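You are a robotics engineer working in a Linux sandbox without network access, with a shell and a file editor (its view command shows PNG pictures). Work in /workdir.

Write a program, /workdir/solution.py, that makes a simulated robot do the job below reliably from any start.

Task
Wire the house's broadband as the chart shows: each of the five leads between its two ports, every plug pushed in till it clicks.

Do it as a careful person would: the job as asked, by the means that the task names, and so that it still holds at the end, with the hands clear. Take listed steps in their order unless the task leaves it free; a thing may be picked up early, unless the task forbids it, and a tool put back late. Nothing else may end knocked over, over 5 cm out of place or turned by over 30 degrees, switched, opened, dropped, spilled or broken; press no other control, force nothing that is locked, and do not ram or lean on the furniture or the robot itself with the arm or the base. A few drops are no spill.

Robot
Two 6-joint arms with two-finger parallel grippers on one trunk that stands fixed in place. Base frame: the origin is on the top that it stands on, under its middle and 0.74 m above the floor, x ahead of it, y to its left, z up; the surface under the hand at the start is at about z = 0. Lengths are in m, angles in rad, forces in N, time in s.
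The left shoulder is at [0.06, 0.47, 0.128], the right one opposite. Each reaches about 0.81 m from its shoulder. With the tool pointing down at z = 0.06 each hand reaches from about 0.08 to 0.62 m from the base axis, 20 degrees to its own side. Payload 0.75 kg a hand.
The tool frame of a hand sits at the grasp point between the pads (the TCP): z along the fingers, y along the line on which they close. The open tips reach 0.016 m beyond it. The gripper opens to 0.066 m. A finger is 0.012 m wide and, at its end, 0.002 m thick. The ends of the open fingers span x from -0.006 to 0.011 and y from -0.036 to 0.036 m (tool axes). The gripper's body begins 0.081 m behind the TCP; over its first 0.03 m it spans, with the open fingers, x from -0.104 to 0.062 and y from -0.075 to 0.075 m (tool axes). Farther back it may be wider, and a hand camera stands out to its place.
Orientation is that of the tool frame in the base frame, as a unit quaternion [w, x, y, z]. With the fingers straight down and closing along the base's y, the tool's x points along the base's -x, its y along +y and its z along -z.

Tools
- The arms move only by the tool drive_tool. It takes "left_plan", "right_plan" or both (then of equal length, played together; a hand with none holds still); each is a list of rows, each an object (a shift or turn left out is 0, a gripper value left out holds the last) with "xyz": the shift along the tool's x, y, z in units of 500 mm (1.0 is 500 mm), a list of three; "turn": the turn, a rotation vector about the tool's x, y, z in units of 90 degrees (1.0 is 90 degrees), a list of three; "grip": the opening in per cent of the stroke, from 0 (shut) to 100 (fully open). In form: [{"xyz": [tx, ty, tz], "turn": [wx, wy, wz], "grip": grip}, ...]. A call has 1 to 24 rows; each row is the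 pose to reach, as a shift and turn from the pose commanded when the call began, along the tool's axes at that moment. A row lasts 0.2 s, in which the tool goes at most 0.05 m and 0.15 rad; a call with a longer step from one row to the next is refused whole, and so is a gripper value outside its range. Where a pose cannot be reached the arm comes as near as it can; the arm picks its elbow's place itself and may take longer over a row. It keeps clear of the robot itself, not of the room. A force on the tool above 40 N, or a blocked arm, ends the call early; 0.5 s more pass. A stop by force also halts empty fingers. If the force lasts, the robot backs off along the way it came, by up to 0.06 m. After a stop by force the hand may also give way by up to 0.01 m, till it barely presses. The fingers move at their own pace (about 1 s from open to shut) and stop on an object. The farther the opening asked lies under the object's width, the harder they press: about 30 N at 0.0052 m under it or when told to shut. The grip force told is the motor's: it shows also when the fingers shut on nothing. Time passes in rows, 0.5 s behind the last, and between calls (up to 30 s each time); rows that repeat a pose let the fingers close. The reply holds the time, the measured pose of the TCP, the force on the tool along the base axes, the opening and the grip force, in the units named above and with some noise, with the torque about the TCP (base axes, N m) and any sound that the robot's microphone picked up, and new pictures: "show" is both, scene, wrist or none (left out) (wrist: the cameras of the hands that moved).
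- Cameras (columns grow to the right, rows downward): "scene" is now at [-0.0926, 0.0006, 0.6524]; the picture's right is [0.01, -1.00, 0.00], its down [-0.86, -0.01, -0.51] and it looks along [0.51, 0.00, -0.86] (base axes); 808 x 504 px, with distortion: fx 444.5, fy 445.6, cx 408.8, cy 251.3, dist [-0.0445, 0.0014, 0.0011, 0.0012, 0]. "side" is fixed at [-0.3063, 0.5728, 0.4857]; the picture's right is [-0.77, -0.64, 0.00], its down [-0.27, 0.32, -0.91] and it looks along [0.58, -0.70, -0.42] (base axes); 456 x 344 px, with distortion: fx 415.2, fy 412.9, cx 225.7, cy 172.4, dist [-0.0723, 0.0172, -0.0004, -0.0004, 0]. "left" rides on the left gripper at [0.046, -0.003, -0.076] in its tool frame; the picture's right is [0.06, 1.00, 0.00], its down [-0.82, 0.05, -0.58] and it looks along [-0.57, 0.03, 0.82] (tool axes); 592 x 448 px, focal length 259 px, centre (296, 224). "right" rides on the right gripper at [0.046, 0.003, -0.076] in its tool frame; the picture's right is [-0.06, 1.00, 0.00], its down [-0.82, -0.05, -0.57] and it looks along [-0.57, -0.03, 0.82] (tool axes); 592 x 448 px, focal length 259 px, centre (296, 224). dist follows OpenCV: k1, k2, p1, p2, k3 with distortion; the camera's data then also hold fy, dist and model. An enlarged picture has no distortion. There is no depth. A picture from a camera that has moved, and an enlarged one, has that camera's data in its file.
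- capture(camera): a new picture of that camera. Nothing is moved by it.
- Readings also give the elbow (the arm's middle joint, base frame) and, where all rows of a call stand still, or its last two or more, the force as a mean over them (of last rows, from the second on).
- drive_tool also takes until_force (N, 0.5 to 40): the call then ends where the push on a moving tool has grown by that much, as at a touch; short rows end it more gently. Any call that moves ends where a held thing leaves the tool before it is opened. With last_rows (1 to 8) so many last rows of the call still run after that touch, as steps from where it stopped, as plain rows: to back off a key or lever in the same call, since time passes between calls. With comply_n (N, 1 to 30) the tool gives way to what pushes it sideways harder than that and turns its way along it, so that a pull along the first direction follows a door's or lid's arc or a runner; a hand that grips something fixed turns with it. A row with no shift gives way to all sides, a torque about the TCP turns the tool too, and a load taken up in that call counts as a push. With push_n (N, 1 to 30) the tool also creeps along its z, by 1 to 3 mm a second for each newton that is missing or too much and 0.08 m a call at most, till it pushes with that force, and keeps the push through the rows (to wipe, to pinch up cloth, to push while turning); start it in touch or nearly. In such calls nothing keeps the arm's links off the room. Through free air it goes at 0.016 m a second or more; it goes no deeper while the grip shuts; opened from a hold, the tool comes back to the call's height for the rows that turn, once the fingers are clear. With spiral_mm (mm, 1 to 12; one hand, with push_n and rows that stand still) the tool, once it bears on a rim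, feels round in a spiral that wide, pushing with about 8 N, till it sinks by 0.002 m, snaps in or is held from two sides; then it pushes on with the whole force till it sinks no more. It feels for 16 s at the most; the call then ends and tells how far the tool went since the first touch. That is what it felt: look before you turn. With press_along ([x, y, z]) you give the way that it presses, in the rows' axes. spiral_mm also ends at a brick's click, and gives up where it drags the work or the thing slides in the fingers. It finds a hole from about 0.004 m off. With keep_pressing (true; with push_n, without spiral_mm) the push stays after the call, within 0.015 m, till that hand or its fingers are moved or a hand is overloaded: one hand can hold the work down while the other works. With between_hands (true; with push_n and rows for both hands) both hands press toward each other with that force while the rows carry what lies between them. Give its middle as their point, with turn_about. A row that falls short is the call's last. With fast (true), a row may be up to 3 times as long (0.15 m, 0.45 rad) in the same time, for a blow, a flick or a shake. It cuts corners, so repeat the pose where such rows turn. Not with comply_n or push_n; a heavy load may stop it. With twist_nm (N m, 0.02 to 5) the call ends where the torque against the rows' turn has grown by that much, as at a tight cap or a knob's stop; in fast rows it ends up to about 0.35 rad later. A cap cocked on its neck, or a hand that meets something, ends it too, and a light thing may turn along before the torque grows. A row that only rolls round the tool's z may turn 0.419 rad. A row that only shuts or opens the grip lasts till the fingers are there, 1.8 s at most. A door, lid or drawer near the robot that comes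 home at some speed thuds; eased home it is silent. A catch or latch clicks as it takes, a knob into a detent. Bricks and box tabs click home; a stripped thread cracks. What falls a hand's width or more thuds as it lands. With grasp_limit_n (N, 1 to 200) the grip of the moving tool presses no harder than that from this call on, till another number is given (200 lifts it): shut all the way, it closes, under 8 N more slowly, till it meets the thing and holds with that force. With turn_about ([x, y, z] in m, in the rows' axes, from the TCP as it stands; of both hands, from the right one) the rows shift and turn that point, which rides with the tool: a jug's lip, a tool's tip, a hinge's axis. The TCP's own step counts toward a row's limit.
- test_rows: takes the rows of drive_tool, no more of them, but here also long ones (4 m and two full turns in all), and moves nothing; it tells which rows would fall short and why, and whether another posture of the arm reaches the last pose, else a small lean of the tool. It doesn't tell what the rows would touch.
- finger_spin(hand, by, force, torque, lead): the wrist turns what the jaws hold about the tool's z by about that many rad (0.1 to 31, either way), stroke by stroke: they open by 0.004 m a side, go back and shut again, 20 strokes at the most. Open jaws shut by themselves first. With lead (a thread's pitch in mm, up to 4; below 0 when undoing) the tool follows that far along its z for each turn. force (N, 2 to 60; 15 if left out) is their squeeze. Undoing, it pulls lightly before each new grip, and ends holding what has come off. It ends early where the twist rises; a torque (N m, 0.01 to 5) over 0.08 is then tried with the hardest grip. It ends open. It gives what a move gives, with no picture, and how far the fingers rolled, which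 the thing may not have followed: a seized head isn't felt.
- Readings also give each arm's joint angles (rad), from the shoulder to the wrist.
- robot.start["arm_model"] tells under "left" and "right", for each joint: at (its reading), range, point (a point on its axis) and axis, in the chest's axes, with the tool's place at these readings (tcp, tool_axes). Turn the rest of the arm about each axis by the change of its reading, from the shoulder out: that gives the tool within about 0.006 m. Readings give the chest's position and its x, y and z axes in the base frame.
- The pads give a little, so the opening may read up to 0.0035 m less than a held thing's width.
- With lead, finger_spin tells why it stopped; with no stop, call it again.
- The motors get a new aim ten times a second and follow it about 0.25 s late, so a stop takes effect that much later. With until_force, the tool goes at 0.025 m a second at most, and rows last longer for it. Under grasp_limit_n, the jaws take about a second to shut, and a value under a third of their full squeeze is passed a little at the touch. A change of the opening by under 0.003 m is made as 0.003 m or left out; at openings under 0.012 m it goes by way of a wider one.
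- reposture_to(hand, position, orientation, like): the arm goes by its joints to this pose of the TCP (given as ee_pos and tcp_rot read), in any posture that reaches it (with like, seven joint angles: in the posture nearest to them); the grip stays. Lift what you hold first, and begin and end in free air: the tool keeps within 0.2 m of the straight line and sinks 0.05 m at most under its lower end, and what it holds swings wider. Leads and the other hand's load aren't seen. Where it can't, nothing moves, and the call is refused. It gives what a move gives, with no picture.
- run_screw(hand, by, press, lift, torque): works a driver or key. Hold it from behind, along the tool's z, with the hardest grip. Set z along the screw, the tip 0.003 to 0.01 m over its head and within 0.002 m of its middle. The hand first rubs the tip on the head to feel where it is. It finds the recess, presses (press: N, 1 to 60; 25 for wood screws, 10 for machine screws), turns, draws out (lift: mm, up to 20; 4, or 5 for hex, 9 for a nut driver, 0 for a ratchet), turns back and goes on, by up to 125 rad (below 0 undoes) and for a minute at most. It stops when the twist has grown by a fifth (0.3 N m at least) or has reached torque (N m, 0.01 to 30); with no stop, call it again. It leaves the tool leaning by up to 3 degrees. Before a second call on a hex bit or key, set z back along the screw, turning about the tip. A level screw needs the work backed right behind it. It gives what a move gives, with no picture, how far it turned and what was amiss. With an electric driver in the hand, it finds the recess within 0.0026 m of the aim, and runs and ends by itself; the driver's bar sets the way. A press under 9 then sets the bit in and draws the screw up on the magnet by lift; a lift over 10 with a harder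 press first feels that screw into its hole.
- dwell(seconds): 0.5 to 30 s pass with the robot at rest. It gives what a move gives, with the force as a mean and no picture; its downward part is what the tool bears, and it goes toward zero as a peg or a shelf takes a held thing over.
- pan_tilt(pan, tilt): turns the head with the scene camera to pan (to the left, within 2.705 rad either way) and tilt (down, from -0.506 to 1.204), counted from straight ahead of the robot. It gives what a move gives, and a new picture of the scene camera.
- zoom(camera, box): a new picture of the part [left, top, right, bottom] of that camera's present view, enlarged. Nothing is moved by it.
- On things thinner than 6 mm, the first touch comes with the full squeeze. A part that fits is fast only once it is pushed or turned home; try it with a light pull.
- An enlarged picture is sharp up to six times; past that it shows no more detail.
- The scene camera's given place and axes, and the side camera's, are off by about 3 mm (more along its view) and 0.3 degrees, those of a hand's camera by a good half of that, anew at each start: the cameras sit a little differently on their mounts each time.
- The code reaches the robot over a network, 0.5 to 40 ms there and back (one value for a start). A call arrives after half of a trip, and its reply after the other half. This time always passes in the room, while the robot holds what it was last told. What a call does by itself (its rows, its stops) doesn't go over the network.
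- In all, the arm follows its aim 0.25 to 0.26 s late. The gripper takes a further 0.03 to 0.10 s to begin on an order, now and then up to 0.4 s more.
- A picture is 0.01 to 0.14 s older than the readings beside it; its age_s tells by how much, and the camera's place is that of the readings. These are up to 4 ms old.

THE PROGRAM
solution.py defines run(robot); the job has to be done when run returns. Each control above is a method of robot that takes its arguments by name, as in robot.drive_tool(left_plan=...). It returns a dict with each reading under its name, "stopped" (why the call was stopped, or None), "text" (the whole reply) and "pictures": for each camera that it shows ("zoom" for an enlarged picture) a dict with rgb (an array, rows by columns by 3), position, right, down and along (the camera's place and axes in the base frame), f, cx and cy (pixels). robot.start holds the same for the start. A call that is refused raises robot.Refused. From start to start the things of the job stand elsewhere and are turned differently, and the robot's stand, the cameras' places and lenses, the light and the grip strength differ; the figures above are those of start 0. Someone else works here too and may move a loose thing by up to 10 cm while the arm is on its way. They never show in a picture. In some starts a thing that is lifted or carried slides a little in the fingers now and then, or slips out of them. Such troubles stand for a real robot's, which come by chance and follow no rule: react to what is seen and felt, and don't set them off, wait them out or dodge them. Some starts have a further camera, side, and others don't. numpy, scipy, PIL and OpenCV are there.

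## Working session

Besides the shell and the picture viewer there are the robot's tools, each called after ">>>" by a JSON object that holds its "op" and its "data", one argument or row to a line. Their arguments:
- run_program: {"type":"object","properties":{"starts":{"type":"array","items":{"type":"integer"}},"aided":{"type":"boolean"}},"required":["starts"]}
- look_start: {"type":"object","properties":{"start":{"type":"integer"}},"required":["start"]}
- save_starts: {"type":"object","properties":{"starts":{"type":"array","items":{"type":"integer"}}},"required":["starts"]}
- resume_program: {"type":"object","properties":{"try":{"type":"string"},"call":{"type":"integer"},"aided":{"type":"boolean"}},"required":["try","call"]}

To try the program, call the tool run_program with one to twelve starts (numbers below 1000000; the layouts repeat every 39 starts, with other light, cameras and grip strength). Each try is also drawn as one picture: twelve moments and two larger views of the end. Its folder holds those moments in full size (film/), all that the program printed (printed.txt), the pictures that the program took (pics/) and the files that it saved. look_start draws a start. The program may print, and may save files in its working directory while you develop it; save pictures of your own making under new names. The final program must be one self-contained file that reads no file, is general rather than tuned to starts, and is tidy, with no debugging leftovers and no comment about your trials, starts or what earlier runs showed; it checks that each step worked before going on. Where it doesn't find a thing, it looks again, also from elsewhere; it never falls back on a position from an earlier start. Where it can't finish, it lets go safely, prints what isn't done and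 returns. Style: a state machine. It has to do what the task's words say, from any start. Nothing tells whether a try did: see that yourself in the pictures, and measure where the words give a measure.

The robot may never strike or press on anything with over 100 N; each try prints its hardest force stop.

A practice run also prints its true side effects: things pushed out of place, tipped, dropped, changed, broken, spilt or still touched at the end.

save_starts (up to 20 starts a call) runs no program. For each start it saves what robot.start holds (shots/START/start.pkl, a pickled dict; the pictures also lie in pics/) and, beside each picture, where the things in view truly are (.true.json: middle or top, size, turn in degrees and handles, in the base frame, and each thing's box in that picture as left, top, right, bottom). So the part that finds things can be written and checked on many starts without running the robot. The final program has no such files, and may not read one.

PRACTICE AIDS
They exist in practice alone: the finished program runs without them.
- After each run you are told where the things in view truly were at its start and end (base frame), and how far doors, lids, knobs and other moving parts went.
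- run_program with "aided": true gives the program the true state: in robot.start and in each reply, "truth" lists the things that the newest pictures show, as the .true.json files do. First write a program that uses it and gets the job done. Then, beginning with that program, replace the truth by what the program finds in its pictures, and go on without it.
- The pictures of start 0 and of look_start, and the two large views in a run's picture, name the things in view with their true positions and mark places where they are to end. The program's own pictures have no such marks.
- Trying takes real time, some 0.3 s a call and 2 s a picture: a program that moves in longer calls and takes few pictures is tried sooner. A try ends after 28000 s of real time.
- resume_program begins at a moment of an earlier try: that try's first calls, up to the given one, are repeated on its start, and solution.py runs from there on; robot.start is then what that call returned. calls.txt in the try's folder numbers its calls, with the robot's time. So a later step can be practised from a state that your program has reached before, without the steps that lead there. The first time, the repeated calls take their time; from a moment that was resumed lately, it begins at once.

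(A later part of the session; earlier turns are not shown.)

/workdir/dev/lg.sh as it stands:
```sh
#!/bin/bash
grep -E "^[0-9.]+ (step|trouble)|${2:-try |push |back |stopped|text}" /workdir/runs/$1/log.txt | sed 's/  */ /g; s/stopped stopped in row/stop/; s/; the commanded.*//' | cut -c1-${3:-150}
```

View /workdir/dev/v/m.png

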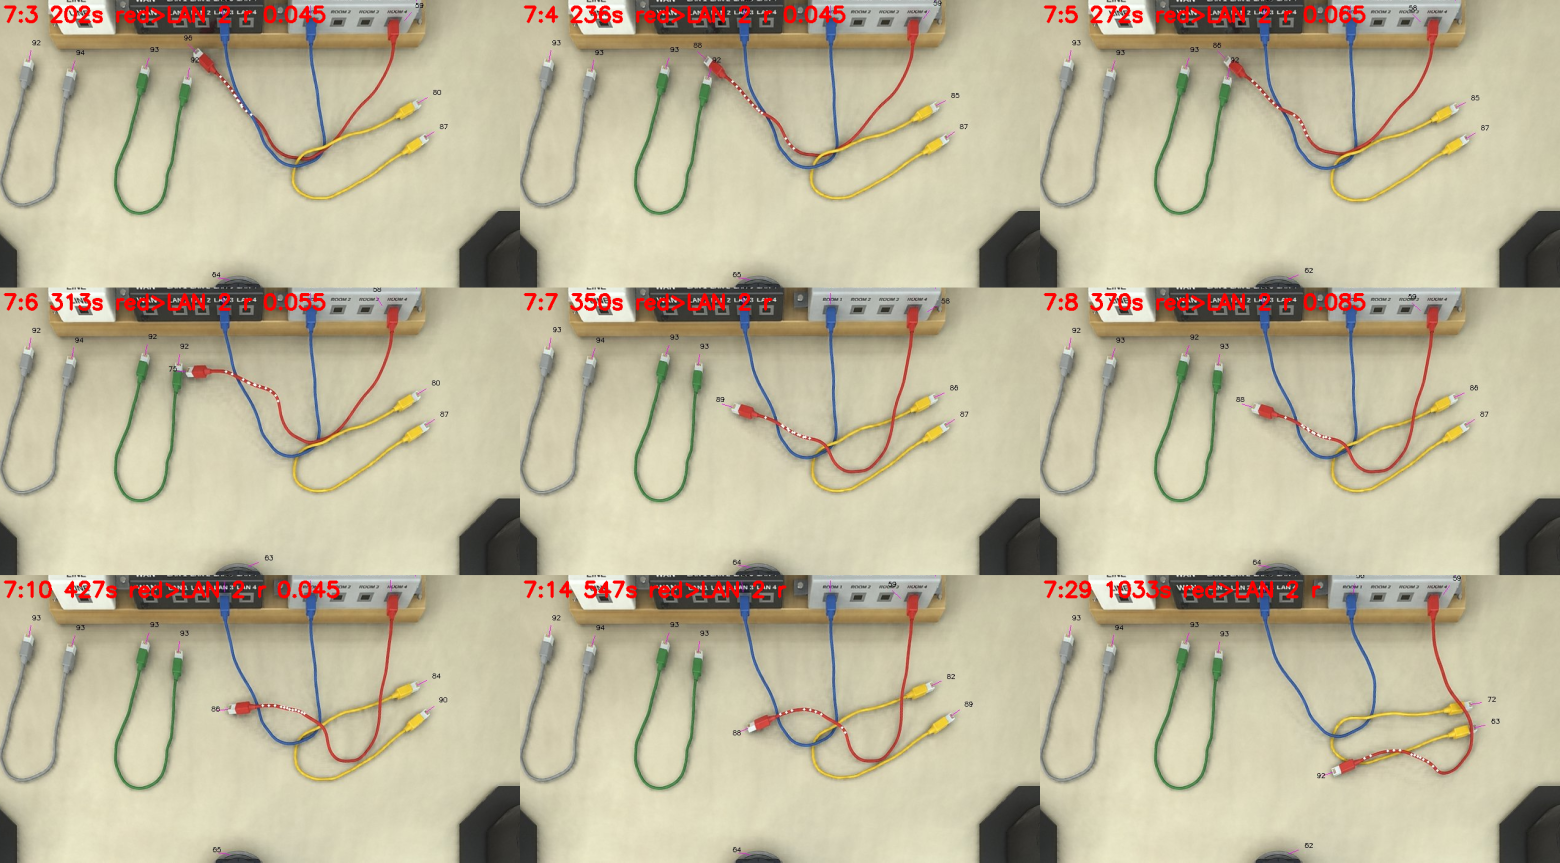

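```bash
cd /workdir && for r in runs/046_*; do grep -B2 -A1 "arm was blocked" $r/log.txt | grep -v "^--" | sed 's/moved.*lead/lead/; s/stopped stopped in//; s/hand): the arm.*//; s/  */ /g; s/tcp \[[^]]*\]//' | cut -c1-95 | paste - - - - ; done | cut -c1-290
```

```text
 70.3 text heard: snap 	 70.3 go r lead [-121 -10 -22 -44 0 7]  q [ 0.96 0.44 1.6 -0.64 0.89 1.23]	 72.0 row 6 (right 	 72.7 relaxed [11.9 -0.1 0.1 0.6 -0.0 0.0] [ 0.9 0.6 -4.4] True 
 118.5 push 15 [11.0 -0.5 -0.7 -0.2 0.3 -0.2] [-13.9 -2.5 -4.7] False False 	 119.8 go l lead [-111 -16 -24 -47 -2 6]  q [ 1.04 0.61 1.33 -0.53 0.99 1.35]	 122.0 row 9 (left 	 122.8 relaxed [10.5 -0.1 -0.2 -0.1 0.3 -0.3] [ 1.6 -3.3 -1.3] False 
 156.9 go l lead [-108 -10 -20 -42 4 7]  q [ 1.04 0.61 1.33 -0.55 0.98 1.37]	 158.8 text heard: snap 	 158.8 row 7 (left 	 159.6 relaxed [14.9 -0.4 0.2 0.0 -0.0 -1.2] [ 2.1 -3.2 -0.9] True 
 301.7 text heard: snap 	 301.7 go l lead [-110 -12 -23 -40 1 3]  q [ 0.95 0.57 1.34 -0.33 1.04 1.16]	 303.6 row 7 (left 	 304.4 relaxed [14.3 -0.4 -0.0 -0.3 -0.0 -1.3] [ 1.6 -1.9 -0.7] True 
 348.5 go r lead [-111 -16 -20 -40 -5 8]  q [ 1.07 0.69 1.14 -0.57 1.11 1.2 ]	 352.0 text heard: snap 	 352.0 row 16 (right 	 352.8 relaxed [12.3 -0.0 -0.9 0.1 0.1 1.4] [ 2.3 3.1 -2.8] True 
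 220.2 push 15 [8.3 1.4 -0.9 0.0 0.0 0.4] [-11.9 3. -11.4] False False 	 221.6 go r lead [-114 -34 -23 -43 -3 11]  q [ 0.92 0.67 1.18 -0.5 1.07 1.04]	 223.5 row 8 (right 	 224.3 relaxed [10.3 0.4 -0.7 -0.0 0.3 1.5] [ 0.1 -2.7 -7.2] False 
 259.3 push 15 [7.8 1.4 -0.7 0.2 0.1 0.3] [-6.6 9.2 -8.2] False False 	 260.6 go r lead [-113 -42 -8 -45 -1 8]  q [ 0.93 0.66 1.21 -0.55 1.04 1.09]	 262.3 row 6 (right 	 263.1 relaxed [10.1 0.2 -0.6 -0.0 0.3 1.6] [ 1.4 1.5 -2. ] False 
 299.0 go r lead [-116 -42 -7 -41 -1 7]  q [ 0.94 0.66 1.23 -0.6 1.03 1.14]	 300.8 text heard: snap 	 300.8 row 7 (right 	 301.6 relaxed [11.9 0.2 -0.8 -0.1 0.2 1.3] [ 2.2 2.8 -1.7] True 
 529.6 go r lead [-117 -35 -31 -43 -3 -0]  q [ 0.81 0.63 1.22 -0.29 1.13 0.84]	 531.4 text heard: snap 	 531.4 row 7 (right 	 532.2 relaxed [12.8 0.1 -0.9 0.5 0.2 0.5] [-0.1 -1.9 -7.9] True 
 164.6 go r lead [-111 -12 -9 -42 -3 8]  q [ 1.26 0.7 1.15 -0.51 1.19 1.5 ]	 167.1 text heard: snap 	 167.1 row 10 (right 	 167.8 relaxed [14.2 0.1 -0.5 0.3 0.2 0.6] [0.5 0.2 1.3] True 
 111.3 push 12 [9.4 1.2 -0.3 0.0 0.3 0.6] [-10.9 2.1 -7.5] False False 	 112.6 go r lead [-102 -7 -24 -41 0 12]  q [ 1.01 0.82 0.97 -0.6 1.09 1.26]	 116.3 row 16 (right 	 117.1 relaxed [9.7 0.4 -0.3 -0.5 0.4 1.6] [ 1.5 1. -2.5] False 
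 145.3 push 12 [8.2 1.0 -0.3 -0.1 0.2 0.5] [-9.4 4.4 -4.3] False False 	 146.6 go r lead [-108 -42 -7 -36 3 12]  q [ 1.02 0.81 0.99 -0.61 1.08 1.27]	 148.9 row 9 (right 	 149.6 relaxed [9.2 0.5 -0.1 0.0 0.2 1.7] [ 2.1 2.5 -3. ] False 
 175.9 go r lead [-107 -26 -23 -37 3 11]  q [ 1.02 0.82 0.99 -0.63 1.09 1.29]	 179.5 text heard: snap 	 179.5 row 16 (right 	 180.2 relaxed [13.6 0.4 -0.3 0.1 0.4 1.6] [ 2.3 2.3 -2. ] True 
 228.1 push 15 [8.4 0.5 0.5 0.1 0.0 0.3] [-11.8 2.8 -12. ] False False 	 229.4 go r lead [-111 -6 -25 -38 1 8]  q [ 0.97 0.69 1.21 -0.63 0.97 1.29]	 232.0 row 11 (right 	 232.8 relaxed [9.0 0.2 0.5 0.0 0.3 1.3] [ 0.6 -0.3 -5.4] False 
 262.1 push 15 [9.3 1.0 -0.2 -0.0 0.2 0.2] [-10.3 8.7 -4. ] False False 	 263.2 go r lead [-113 -39 -11 -36 -2 1]  q [ 0.98 0.7 1.21 -0.68 0.97 1.35]	 265.2 row 8 (right 	 265.9 relaxed [10.2 0.5 0.1 0.2 0.3 1.6] [ 4.2 4.4 -3.1] False 
 299.3 push 15 [9.3 1.2 0.1 0.0 0.1 0.3] [-13.6 4.2 -4.1] False False 	 300.6 go r lead [-112 -29 -7 -34 2 3]  q [ 0.99 0.7 1.21 -0.7 0.97 1.35]	 302.5 row 7 (right 	 303.2 relaxed [10.9 0.2 0.0 -0.4 0.0 1.3] [ 2.7 2.8 -2.2] False 
 574.0 go r lead [-112 -43 -8 -42 -18 6]  q [ 0.87 0.69 1.13 -0.31 1.13 1.01]	 576.0 text heard: snap 	 576.0 row 8 (right 	 576.7 relaxed [13.2 0.5 -0.1 0.0 0.3 1.6] [-0.2 -1.6 -7.5] True 
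 970.2 go r lead [-112 -12 -20 -31 2 1]  q [ 0.99 0.7 1.21 -0.7 0.98 1.37]	 972.2 text heard: snap 	 972.2 row 8 (right 	 972.9 relaxed [11.5 0.4 -0.3 0.3 0.1 1.4] [ 1.2 -1. -5. ] True 
 65.3 go r lead [-108 -7 -27 -31 3 -8]  q [ 1.09 0.81 0.94 -0.53 1.19 1.24]	 68.0 text heard: snap 	 68.0 row 11 (right 	 68.8 relaxed [13.0 0.3 -0.4 -0.0 0.2 1.5] [ 1.6 2. -3.3] True 
 123.3 text heard: snap 	 123.3 go r lead [-122 -10 -25 -49 -2 16]  q [ 0.94 0.43 1.62 -0.58 0.88 1.27]	 124.5 row 4 (right 	 125.3 relaxed [13.5 -0.0 0.3 -0.1 0.1 0.6] [ 0.9 0.4 -3.9] True 
```

```bash
cd /workdir && wc -l src/*.py && cat src/e_arm.py
```

```text
  201 src/a_geom.py
   96 src/b_board.py
  217 src/c_plug.py
   66 src/d_chart.py
  120 src/d_survey.py
  266 src/e_arm.py
  222 src/f_plan.py
  357 src/g_job.py
 1545 total


# ------------------------------------------------------------------- the arms

JOINTS = [0, 1, 3, 4, 5, 6]                                   # the six that move, of the seven that are read
SAG = np.array([0, 24, 17.7, 70, 46, 0]) * 1e-3               # how far a joint gives to its load (rad)
FRICTION = np.array([2.5, 1.9, 8, 3, 3.2, 2.6]) * 1e-3        # how far it trails its aim (rad),
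LOADED_FRICTION = np.array([0, 15.6, 0, 0, 0, 0]) * 1e-3      # and how much farther under its load
STIFFNESS = np.array([60, 300, 350, 75, 140, 10])             # N m per rad
MOST_GIVE = 0.069                                             # how far the tool's aim may lie beyond it
HAND_MIDDLE = np.array([-0.008, 0, -0.11])                    # where the hand's weight acts, tool frame
OPEN = 0.066
FINGER_TIP = np.array([[8.5, 0, 16], [-1.5, 0, 16]]) * MM     # the corners of a finger's end, tool frame
# Points on the half-open fingers and on the gripper's body, tool frame.
HAND = np.array([(x, side * y, z) for z in range(16, -82, -6) for side in (-1, 1)
                 for x in np.linspace(-4.3 + 0.17 * z, 10.1 - 0.1 * z, 3)
                 for y in np.linspace(13, 13 + np.interp(z, [-81, -30, 16], [45, 38, 2]), 7)]
                + grid(range(-104, 63, 15), range(-75, 76, 15), [-81]).tolist()) * MM


class Trouble(Exception):
    """A step did not work."""


class Stopped(Trouble):
    """The robot ended a move early."""


def tool_turn(lean):
    """The tool's axes with the fingers down and leaning forward by this angle."""
    return rot((0, -lean, 0)) @ np.diag([-1.0, 1.0, -1.0])


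def above(T, height):
    return pose((0, 0, height)) @ T


def behind_tool(T, distance):
    return T @ pose((0, 0, -distance))


def line(start, end, pace):
    """The poses after start on the straight way to end, at most pace apart."""
    step = difference(start, end)
    rows = int(max(1, np.ceil(norm(step[:3]) / pace), np.ceil(norm(step[3:]) / min(0.14, 4.5 * pace))))
    return [stepped(start, step * k / rows) for k in range(1, rows + 1)]


def finger_edges(width):
    """The outline of the fingers' ends, as the hand's camera sees it."""
    edges, y = Edges(), width / 2 / MM + 0.15
    for s in (-1, 1):
        scale = np.array([1, s, 1]) * MM
        edges.line(scale * [7.5, y, 16], scale * [-0.5, y, 16], (0, -s, 0), 10, 1)
        edges.line(scale * [-1.8, y, 14], scale * [-5.25, y, -6], (-1, 0, 0), 12, 1)
        edges.line(scale * [8.7, y + 3.6, 14], scale * [10.1, y + 14.8, 0], (1, 0, 0), 12, 1)
    return edges.table()


class Chain:
    """The kinematics of an arm."""

    def __init__(self, model, chest):
        self.at = np.array(model["at"])[JOINTS]
        self.limits = np.array(model["range"])[JOINTS]
        self.points = move(chest, np.array(model["point"])[JOINTS])
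        self.axes = unit(np.array(model["axis"])[JOINTS]) @ chest[:3, :3].T
        self.tool = chest @ pose(model["tcp"], rotvec(np.array(model["tool_axes"]).T))
        self.wrist = move(inv(self.tool), self.points[4])
        self.span = norm(np.diff(self.points[[1, 2, 4]], axis=0)).sum()

    def forward(self, q):
        """The tool's pose, the joints' axes and a point on each."""
        T, axes, points = np.eye(4), [], []
        for turn, axis, point in zip(rot(self.axes * (q - self.at)[:, None]), self.axes, self.points):
            axes.append(T[:3, :3] @ axis)
            points.append(move(T, point))
            T = T @ pose(point - turn @ point, turn)
        return T @ self.tool, np.array(axes), np.array(points)

    def inverse(self, T, q):
        """The joint angles for a pose, found from q on, or None."""
        for _ in range(40):
            now, axes, points = self.forward(q)
            error = np.r_[T[:3, 3] - now[:3, 3], rotvec(T[:3, :3] @ now[:3, :3].T)]
            if norm(error) < 1e-5:
                return q
            J = np.c_[np.cross(axes, now[:3, 3] - points), axes].T
            step = np.linalg.solve(J.T @ J + 1e-4 * np.eye(6), J.T @ error)
            q = (q + step * min(1, 0.4 / norm(step))).clip(*self.limits.T)
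        return None

    def lead(self, q, way, push=None):
        """How far the motors must aim beyond q for the joints to get there, each turning its way (-1 to 1).
        push is a point in the tool's frame and the force that it is to press with."""
        tool, axes, points = self.forward(q)
        elbow, wrist, hand = (np.cross(axes, place - points)[:, 2] for place in (points[2], points[4], move(tool, HAND_MIDDLE)))
        load = 0.5 * elbow * (np.arange(6) < 2) + 0.5 * wrist + hand
        torque = 0 if push is None else np.cross(axes, move(tool, push[0]) - points) @ push[1]
        return SAG * load + way * (FRICTION + LOADED_FRICTION * np.abs(load)) + torque / STIFFNESS

    def ease(self, T):
        """From 0 to 1: how far a pose lies from a stretched arm, a straight wrist, the joints' ends and the mast."""
        wrist = move(T, self.wrist)
        stretch = (self.span - norm(wrist - self.points[1]) - 0.006) / 0.03
        mast = (norm(wrist[:2] - [-0.06, 0]) - 0.15) / 0.04
        if min(stretch, mast) <= 0:
            return 0.0
        q = self.inverse(T, self.at)
        if q is None:
            return 0.0
        ends = (np.abs(q[:, None] - self.limits).min() - 0.08) / 0.2
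        return float(np.clip(min(stretch, mast, ends, (q[4] - 0.08) / 0.3), 0, 1))


class Arm:
    """One arm. Poses passed in and out are true ones: the readings, corrected by what the hand's camera has seen."""

    def __init__(self, robot, side):
        self.robot, self.side = robot, side
        self.sign = 1 if side == "left" else -1
        start = robot.start
        self.chain = Chain(start["arm_model"][side], pose(start["chest position"], np.array(start["chest axes"]).T))
        self.offset, self.twist, self.clicked = np.zeros(3), np.eye(3), False
        self.note(start)
        self.aim, self.aim_lost = self.read, True
        self.wide = View(start["pictures"][side])
        self.mount = self.camera = inv(self.read) @ self.wide.T
        self.white = None

    def note(self, reply):
        side = self.side
        w, x, y, z = reply[side + "_tcp_rot"]
        self.reply = reply
        self.clicked |= any(line.startswith("heard") and "snap" in line for line in reply["text"].splitlines())
        self.read = pose(reply[side + "_ee_pos"], Rotation.from_quat([x, y, z, w]).as_matrix())
        self.force = np.array(reply[side + "_wrist_force"], float)
        self.width = reply[side + "_gripper_width"]
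        self.q = np.array(reply[side + "_joint angles"])[JOINTS]

    def true(self, T):
        return pose(T[:3, 3] + self.offset, T[:3, :3] @ self.twist)

    def as_read(self, T):
        return pose(T[:3, 3] - self.offset, T[:3, :3] @ self.twist.T)

    @property
    def tool(self):
        return self.true(self.read)

    def correct(self, view, truly):
        """Takes note that the camera truly was at this pose when it took the picture."""
        read, tool = self.as_read(view.T @ inv(self.camera)), truly @ inv(self.camera)
        self.offset, self.twist = tool[:3, 3] - read[:3, 3], rot(rotvec(read[:3, :3].T @ tool[:3, :3]))

    def ease(self, *poses):
        least = 1.0
        for T in poses:
            least = least and min(least, self.chain.ease(self.as_read(T)))
        return least

    def drive(self, aims, opening=None, **options):
        """Sends the motors through these aims (as read)."""
        aims = [aim for a, b in zip([self.aim] + aims, aims) for aim in line(a, b, 0.048)]
        for first in range(0, len(aims), 24):
            rows = []
            for aim in aims[first:first + 24]:
                step = difference(self.aim, aim)
                rows.append({"xyz": (step[:3] / 0.5).tolist(), "turn": (step[3:] / (np.pi / 2)).tolist()})
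                if opening is not None:
                    rows[-1]["grip"] = float(np.clip(100 * opening / OPEN, 0, 100))
            self.note(self.robot.drive_tool(**{self.side + "_plan": rows}, **options))
            self.aim = aim
            if self.reply["stopped"] and "sank" not in self.reply["stopped"]:
                self.aim_lost = True
                trace("stopped", self.reply["stopped"])
                raise Stopped(f"the {self.side} arm {self.reply['stopped']}")

    def go(self, *targets, pace=0.03, opening=None, push=None, **options):
        """Moves in straight lines through the targets, with the motors' aims making up for sag and friction."""
        if self.aim_lost:
            self.relax()
        aims, start, q = [], self.read, self.q
        for target in map(self.as_read, targets):
            places = [start] + line(start, target, pace)
            postures = []
            for place in places:
                q = self.chain.inverse(place, q)
                if q is None:
                    raise Trouble(f"the {self.side} arm does not reach that far")
                postures.append(q)
            ways = (np.diff(postures, axis=0) * len(places) / 0.002).clip(-1, 1)
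            aims += [self.chain.forward(q + self.chain.lead(q, way, push))[0] for q, way in zip(postures, [0.8 * ways[0], *ways])]
            start = target
        self.drive(aims + aims[-1:], opening, **options)

    def settle(self, target, tolerance, **options):
        """Goes to a pose; where something holds the tool off it, aims a little beyond. Gives what it is still off by."""
        beyond = np.zeros(3)
        for _ in range(3):
            self.go(pose(beyond) @ target, **options)
            error = (self.tool - target)[:3, 3]
            if norm(error) < tolerance:
                break
            beyond = (beyond - 0.8 * error).clip(np.array([-6, -6, -3]) * MM, 6 * MM)
        return error

    def relax(self):
        """Takes all push off the tool where it stands. After this the motors' aim is known again."""
        q = self.chain.inverse(self.read, self.q)
        q = self.q if q is None else q
        like = np.zeros(7)
        like[JOINTS] = q + self.chain.lead(q, 0)
        aim = self.chain.forward(like[JOINTS])[0]
        self.note(self.robot.reposture_to(hand=self.side, position=aim[:3, 3].tolist(), like=like.tolist(),
                                          orientation=np.roll(Rotation.from_matrix(aim[:3, :3]).as_quat(), 1).tolist()))
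        self.aim, self.aim_lost = aim, False

    def grip(self, opening):
        self.drive([self.aim], opening)

    def press(self, targets, point, force):
        """Moves slowly through the targets while a point, given in the tool's frame, presses with this force."""
        rest, loaded = (self.chain.forward(self.q + self.chain.lead(self.q, 0, push))[0] for push in (None, (point, force)))
        give = (loaded - rest)[:3, 3]
        if norm(give) < MOST_GIVE:
            self.go(*targets, pace=1.5 * MM, push=(point, force))
            return
        # A farther aim would count as a blocked arm, so the robot's own creep adds the rest of the force.
        push = point, force * MOST_GIVE / norm(give)
        self.go(targets[-1], pace=1.5 * MM, push=push)
        self.go(*targets, *targets, pace=1.5 * MM, push=push, push_n=float(force @ unit(give)),
                press_along=(unit(give) @ self.aim[:3, :3]).tolist())
        self.aim_lost = True

    def park(self):
        """Goes up and aside, out of the head camera's view of the table."""
        self.go(pose((0.24, self.sign * 0.45, 0.22), tool_turn(0)), opening=OPEN)
        self.aim_lost = True  # the other arm's calls may set this one's aim anew

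    def look(self, at, zoom):
        """A picture of the hand's camera, enlarged about a point, with the mask of what the fingers hide."""
        size = np.array([self.wide.width, self.wide.height])
        half = size / (2 * zoom)
        middle = self.wide.pixels(move(inv(self.tool @ self.camera), at)).clip(half, size - half)
        box = np.r_[middle - half, middle + half].round().astype(int).tolist()
        view = View(self.robot.zoom(camera=self.side, box=box)["pictures"]["zoom"])
        view.T = self.true(view.T @ inv(self.mount)) @ self.camera
        hidden = np.zeros((view.height, view.width), np.uint8)
        inner = self.width / 2 / MM + 0.2
        finger = np.array([[9, inner, 16.3], [-1.8, inner, 16.3], [-16.5, inner, -70], [-16.5, inner + 200, -70],
                           [15, inner + 47, -40]]) * MM
        for s in (-1, 1):
            corners = view.pixels(move(inv(self.camera), finger * [1, s, 1]))
            cv2.fillPoly(hidden, [corners.round().astype(np.int32)], 1)
        return view, hidden.astype(np.float32)

    def find_fingers(self):
        """Finds how the camera sits on the hand, from where it sees the open fingers; tells whether it could."""
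        view, _ = self.look(move(self.tool, FINGER_TIP[1]), 1.8)
        table, given = finger_edges(self.width), inv(self.mount)
        fit = fit_edges(view, given, lambda _: table, (given, np.full(6, 0.003)), np.array([7, 5, 3, 2, 1.5, 1]) * MM)
        trace("fingers", self.side, fit.share(), difference(given, fit.T), view=view, fits=[fit])
        if fit.share() > 0.75:
            self.camera = inv(fit.T)
        return fit.share() > 0.75
```

```bash
cd /workdir && cat src/g_job.py
```

```text
# -------------------------------------------------------------------- the job

HEAD_POSES = [(0, 0.9), (0.3, 0.9), (-0.3, 0.9), (0, 0.7), (0, 1.1)]
ENTERED, WIGGLE = 4.5 * MM, 0.8 * MM
MOST_ROUNDS = 30


def level(T):
    """A plug's pose, turned level about the place where it is grasped."""
    return flat_pose(*move(T, GRASPED), yaw_of(T)) @ pose(-GRASPED)


class Job:
    """The state machine. Each state does its part, checks it and gives the next state."""

    def __init__(self, robot):
        self.robot, self.head = robot, Head(robot)
        self.arms = [Arm(robot, "left"), Arm(robot, "right")]
        self.board = self.plan = self.step = self.arm = self.held = self.beyond = None
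        self.rounds = self.attempts = self.troubles = 0

    def run(self):
        state = self.clear_view
        while state:
            trace("state", state.__name__)
            try:
                state = state()
            except (Trouble, self.robot.Refused) as trouble:
                print(f"{state.__name__}: {trouble}")
                trace("trouble", state.__name__, str(trouble).split(";")[0])
                state = self.after_trouble(state)
        if self.plan is None:
            print("Not done: no lead is wired.")
            return
        for colour, ports in self.plan.chart.items():
            for port in set(ports) - self.plan.wired:
                print(f"Not done: the {colour} lead is not in {port}.")

    def after_trouble(self, state):
        """The state that follows one that failed."""
        self.troubles += 1
        if self.step is None or self.troubles > 7:
            return None
        return {self.recover: self.let_go, self.lay_down: self.put_back, self.put_back: self.let_go,
                self.let_go: self.withdraw, self.withdraw: self.withdraw}.get(state, self.recover)

    # Getting to know the place

    def clear_view(self):
        for arm in self.arms:
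            arm.park()
        return self.find_board

    def find_board(self):
        for pan, tilt in HEAD_POSES:
            self.head.turn(pan, tilt)
            self.board = find_board(self.head.zoom(grid([0.33, 0.53], [-0.42, 0.38], [PORT_HEIGHT])))
            if self.board is not None:
                trace("board", self.board[:3, 3], yaw_of(self.board))
                return self.read_chart
        raise Trouble("the ports were not found")

    def read_chart(self):
        corners = move(self.board, grid([CHART_BEHIND], [-0.36, 0.24], [-0.03, 0.32]))
        for pan, tilt in HEAD_POSES:
            self.head.turn(pan, tilt)
            chart = read_chart(self.head.zoom(corners), self.board)
            if chart:
                self.plan = Planner(self.arms, self.board, chart)
                return self.calibrate
        raise Trouble("the chart could not be read")

    def calibrate(self):
        """Each hand looks at its fingers and at the ports, to learn how it lies beside its readings."""
        for arm in self.arms:
            middle = PORTS["LAN 2"] + 0.01 if arm.sign > 0 else (PORTS["ROOM 2"] + PORTS["ROOM 3"]) / 2
            fingers = arm.find_fingers()
            for back, aside in ((0.12, 0), (0.15, 0.02), (0.10, 0.01)):
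                place = self.board @ pose((-back, middle + arm.sign * aside, 0.045), tool_turn(25 * DEG))
                arm.go(place)
                fingers = fingers or arm.find_fingers()
                view, hidden = arm.look(move(self.board, [0, middle, 0]), 1.8)
                fit = sight_ports(view, hidden, arm.camera, self.board, PORTS, np.r_[[8 * MM] * 3, 2 * DEG, 2 * DEG, 3 * DEG])
                if fingers and fit.share() > 0.8 and fit.agree.sum() > 200:
                    break
            else:
                arm.park()
                raise Trouble(f"the {arm.side} hand did not see the ports")
            arm.correct(view, self.board @ inv(fit.T))
            trace("calibrated", arm.side, np.r_[arm.offset, rotvec(arm.twist)], view=view, fits=[fit])
            arm.park()
        return self.survey

    def survey(self):
        """Looks at the table and the ports, and chooses the next errand."""
        plan, self.step = self.plan, None
        self.rounds, self.troubles = self.rounds + 1, 0
        for pan, tilt in HEAD_POSES:
            self.head.turn(pan, tilt)
            table = Survey([self.head.zoom(grid([0.06, self.board[0, 3]], ys, [0, PORT_HEIGHT]))
                            for ys in ([-0.52, 0.03], [-0.03, 0.52])], self.board)
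            for colour, ports in plan.chart.items():
                for port in plan.wired & set(ports):
                    if table.shows_plug(colour, port_pose(self.board, port)) < 0.1:
                        print(f"survey: the {colour} plug has come out of {port}")
                        plan.wired.remove(port)
            if len(plan.wired) == len(PORTS):
                trace("survey", survey=table)
                return None
            if self.rounds > MOST_ROUNDS:
                raise Trouble("too many tries")
            self.step = plan.next_step(table)
            if self.step:
                self.arm = self.step.arm
                trace("step", self.step.colour, self.step.port, self.arm.side, not self.step.to_port, self.step.behind)
                return self.hover
        raise Trouble("no loose end of a lead was found within reach")

    # Taking a lead

    def see_spot(self, reach, heights):
        """Looks for what the step takes, within reach of where it is expected, and corrects its pose.
        It may lie higher by these heights, along the line on which the head camera saw it."""
        arm, step = self.arm, self.step
        view, hidden = arm.look(move(step.spot, GRASPED), 3.2)
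        arm.white = np.median(view.rgb[hidden < 0.5], 0)
        tones = Tones(view, arm.white, (inv(view.T) @ step.spot)[2, 3], hidden)
        ray, found = (self.head.view.T - step.spot)[:3, 3], []
        for height in heights:
            T = inv(view.T) @ pose(ray * height / ray[2]) @ step.spot
            if step.behind:
                score, T = find_cord(tones, T, step.colour, reach)
                trace("cord", score, difference(step.spot, view.T @ T), view=view)
            else:
                score, fit, contacts = find_lying(tones, T, step.colour, reach)
                trace("plug", score, contacts, fit.share(), difference(step.spot, view.T @ fit.T), view=view, fits=[fit])
                score, T = (score + 0.1 * contacts) * (fit.share() > 0.5), fit.T
            found.append((score, level(view.T @ T)))
            if score > 0.72:
                break
        score, spot = max(found, key=lambda entry: entry[0])
        if score < (0.45 if step.behind else 0.6):
            raise Trouble(f"the {step.colour} lead is not where it was seen")
        if spot[2, 3] < -3 * MM:
            ray = (view.T - spot)[:3, 3]
            spot = pose(ray * (CORD_RADIUS - spot[2, 3]) / ray[2]) @ spot
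        if norm((spot - step.spot)[:3, 3]) > 0.012 and not self.plan.hand_is_clear(spot @ step.grasp):
            raise Trouble(f"the {step.colour} lead lies too near the board")
        step.spot = above(spot, max(3 * MM - spot[2, 3], -5 * MM)) if step.behind else spot

    def hover(self):
        far = behind_tool(self.step.spot @ self.step.grasp, HOVER)
        self.arm.go(above(far, 0.04), far, opening=0.044)
        self.see_spot(0.02, [0, 0.015, 0.03, 0.045])
        return self.descend

    def descend(self):
        """The fingers go down shut, so that no cord above gets between them, and open just over what they take."""
        arm, step = self.arm, self.step
        arm.go(behind_tool(step.spot @ step.grasp, HOVER), opening=0.002)
        arm.settle(behind_tool(step.spot @ step.grasp, 0.021), 4 * MM, pace=0.012)
        arm.grip(0.026)
        self.see_spot(0.008, [0])
        for distance, tolerance in ((0.015, 1.6 * MM), (0, 2.2 * MM)):
            target = behind_tool(step.spot @ step.grasp, distance)
            error = arm.settle(target, tolerance, pace=0.004, opening=0.021) @ step.spot[:3, :3]
            trace("down", np.r_[error, 0, 0, 0], arm.force)
            if (np.abs(error) > (9 * MM if step.behind else [4 * MM, 3 * MM, 4.5 * MM])).any():
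                raise Trouble("the fingers did not get down beside the lead")
        return self.grasp

    def grasp(self):
        arm, step = self.arm, self.step
        arm.grip(0)
        trace("width", arm.width)
        if not (0.0015 if step.behind else 0.009) < arm.width < 0.0145:
            raise Trouble("the fingers did not close on the lead alone")
        error = difference(step.spot, arm.tool @ inv(step.grasp))
        self.held = inv(step.grasp) @ pose((-error[0], 0, -error[2]))
        return self.lift

    def see_held(self, view):
        """Finds anew how the plug sits in the fingers."""
        arm = self.arm
        if arm.width < 0.009:
            raise Trouble("the plug has slipped out of the fingers")
        T = inv(arm.camera) @ self.held
        fit, contacts = find_held(Tones(view, arm.white, T[2, 3]), T, self.step.colour)
        trace("held", contacts, fit.share(), difference(inv(self.step.grasp), arm.camera @ fit.T), view=view, fits=[fit])
        if not contacts or fit.share() < 0.7:
            raise Trouble("the plug does not show in the fingers as it should")
        self.held = arm.camera @ fit.T
        ends = move(inv(self.held), FINGER_TIP)[:, 0]
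        lean = np.arcsin(self.held[2, 0])
        if ends.max() > -MM or ends.min() < -0.026 or not 12 * DEG < lean < 50 * DEG:
            raise Trouble("the plug has slid too far in the fingers")

    def lift(self):
        arm, step = self.arm, self.step
        drawn = pose(-min(step.behind, 0.03) * step.spot[:3, 0]) @ behind_tool(arm.tool, 0.016)
        clear = behind_tool(drawn, CLEAR_BY - 0.016)
        arm.go(drawn, clear, above(clear, max(CARRY_HEIGHT - (clear @ self.held)[2, 3], 0)), pace=0.015)
        if not step.to_port:
            return self.lay_down
        self.see_held(arm.look(move(arm.tool @ self.held, CONTACTS), 3.5)[0])
        return self.carry

    def lower_to(self, tool):
        """Lays the held lead on the table. A plug that hangs from its cord is drawn backward as it comes down."""
        arm, step = self.arm, self.step
        if arm.width < 0.0012:
            raise Trouble("the lead has slipped out of the fingers")
        here = above(arm.tool, tool[2, 3] - arm.tool[2, 3])
        there = pose(0.6 * step.behind * (tool @ self.held)[:3, 0]) @ tool
        there = there if arm.ease(above(there, CARRY_HEIGHT)) else tool
        height = self.plan.carry_height(step, here, there) - LYING_HEIGHT
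        trace("lay", tool[:3, 3], height)
        arm.go(above(here, height), above(there, height), above(tool, 0.012), pace=0.018)
        arm.go(above(tool, 0.002), pace=0.004)
        return self.let_go

    def lay_down(self):
        return self.lower_to(self.plan.place_for(self.step, self.held)[1])

    def put_back(self):
        return self.lower_to(self.step.spot @ inv(self.held))

    # Plugging it in

    def tip_error(self):
        """Where the held plug's tip lies in the frame of its port."""
        return difference(port_pose(self.board, self.step.port), self.arm.tool @ self.held @ TIP)

    def carry(self):
        arm, port = self.arm, port_pose(self.board, self.step.port)
        tip = inv(self.held @ TIP)
        via = above(ahead(port, -0.035), CARRY_HEIGHT - PORT_HEIGHT)
        clear = min(-0.035 - move(inv(port), (arm.tool @ self.held @ TIP)[:3, 3])[0], 0)
        arm.go(pose(port[:3, 0] * clear) @ arm.tool, via @ tip, ahead(port, -0.026) @ tip, pace=0.022)
        self.attempts = 0
        self.sight(4 * MM, 24)
        return self.line_up

    def sight(self, spread, least):
        """Sees the held plug and its port in one picture, and corrects the poses of both."""
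        arm, port = self.arm, self.step.port
        view, hidden = arm.look(move(arm.tool @ self.held, CONTACTS + [0, 0, 0.004]), 3.5)
        self.see_held(view)
        hidden = np.maximum(hidden, plug_mask(view, inv(arm.camera) @ self.held))
        fit = sight_ports(view, hidden, arm.camera, self.board, [port], np.r_[[spread] * 3, [spread / 0.25] * 3])
        before = arm.tool
        if fit.agree.sum() >= least and fit.share() > 0.6:
            arm.correct(view, self.board @ inv(fit.T))
        trace("sight", fit.agree.sum(), fit.share(), difference(before, arm.tool), self.tip_error(), view=view, fits=[fit])
        if least > 20 and (fit.agree.sum() < least or fit.share() <= 0.6):
            raise Trouble(f"{port} is not in sight")

    def line_up(self):
        """Brings the tip up to the port. What it is off by at each halt is allowed for at the next."""
        arm, port = self.arm, port_pose(self.board, self.step.port)
        self.attempts += 1
        self.beyond = np.zeros(6)
        for gap in (0.009, 0.003):
            arm.go(stepped(ahead(port, -gap), self.beyond) @ inv(self.held @ TIP), pace=gap / 3 + MM)
            error = self.tip_error() * [0, 1, 1, 1, 1, 1]
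            trace("at" if gap > 0.005 else "try", self.tip_error())
            self.beyond -= 0.6 * error.clip(-1.5 * MM, 1.5 * MM)
            if gap > 0.005:
                self.sight(1.2 * MM, 16)
        return self.enter if np.abs(error[:3]).max() < 2 * MM and np.abs(error[3:]).max() < 2 * DEG else self.back_off

    def press(self, advance, force, wiggle=0.0):
        """Aims the tip this much deeper into the port and presses; a wiggle frees it from the port's walls."""
        port, tip = port_pose(self.board, self.step.port), self.held @ TIP
        middle = stepped(ahead(port, max(self.tip_error()[0] + advance, 1.5 * MM)), self.beyond)
        around = wiggle * np.array([(0, 1, 0), (0, 0, 1), (0, -1, 0), (0, 0, -1)][:4 * (wiggle > 0)] + [(0, 0, 0)])
        self.arm.press([middle @ pose(shift) @ inv(tip) for shift in around], tip[:3, 3], force * port[:3, 0])

    def enter(self):
        """Slides the tip into the port, with a light push once it is there."""
        self.arm.clicked = False
        for force in (0, 2, 4.5, 7):
            self.press(2.5 * MM, force)
            trace("in", force, self.tip_error(), self.arm.force)
            if self.tip_error()[0] > ENTERED:
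                return self.push_home
        return self.back_off

    def push_home(self):
        """Pushes harder and harder till the plug clicks."""
        arm = self.arm
        with suppress(Stopped):
            self.press(3 * MM, 8)
            for force in (12, 15, 18, 21, 24, 28):
                if not arm.clicked:
                    self.press(0.7 * MM, force, WIGGLE)
                    trace("push", force, self.tip_error(), arm.force, arm.aim_lost, arm.clicked)
        arm.relax()
        trace("relaxed", self.tip_error(), arm.force, arm.clicked)
        return self.seated if arm.clicked else self.back_off

    def back_off(self):
        """Draws the plug out for another try. One that is all the way in and bears the pull has latched after all."""
        arm, inward = self.arm, self.board[:3, 0]
        for force in (1, 3, 5, 7, 10):
            if self.tip_error()[0] > ENTERED:
                self.press(-3 * MM, -force, WIGGLE)
                trace("pull", force, self.tip_error(), arm.force)
            if force == 7 and self.tip_error()[0] > 11 * MM:
                arm.relax()
                return self.seated
        arm.go(pose(inward * (-0.022 - self.tip_error()[0])) @ arm.tool, pace=0.004)
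        trace("back", self.tip_error())
        if self.attempts == 3:
            raise Trouble(f"the plug did not go into {self.step.port}")
        self.sight(1.5 * MM, 16)
        return self.line_up

    def seated(self):
        self.plan.wired.add(self.step.port)
        return self.let_go

    # Getting clear

    def let_go(self):
        self.arm.grip(0.021)
        self.held = None
        return self.withdraw

    def withdraw(self):
        """The hand rises toward the board, so that a cord which has caught on a finger goes slack and drops off."""
        arm = self.arm
        up = above(arm.tool, max(0.09 - arm.tool[2, 3], 0))
        room = max(-0.06 - move(inv(self.board), up[:3, 3])[0], 0)
        tops = [above(pose(part * room * self.board[:3, 0]) @ up, max(height - up[2, 3], 0))
                for height in (0.19, 0.14) for part in (0.6, 0.3, 0)]
        arm.go(up, next((top for top in tops if arm.ease(top)), up), pace=0.015)
        arm.park()
        return self.survey

    def recover(self):
        """After a step that failed: empty fingers go back the way they came; a held lead is to be laid down."""
        arm = self.arm
        arm.relax()
        if self.held is None or arm.width < 0.0012:
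            arm.grip(0.021)
            arm.go(behind_tool(arm.tool, np.clip(0.07 - arm.tool[2, 3], 0, CLEAR_BY)), pace=0.01)
            return self.let_go
        back = min(-0.06 - move(inv(self.board), (arm.tool @ self.held)[:3, 3])[0], 0)
        arm.go(pose(self.board[:3, 0] * back) @ arm.tool, pace=0.01)
        return self.lay_down


def run(robot):
    Job(robot).run()
```

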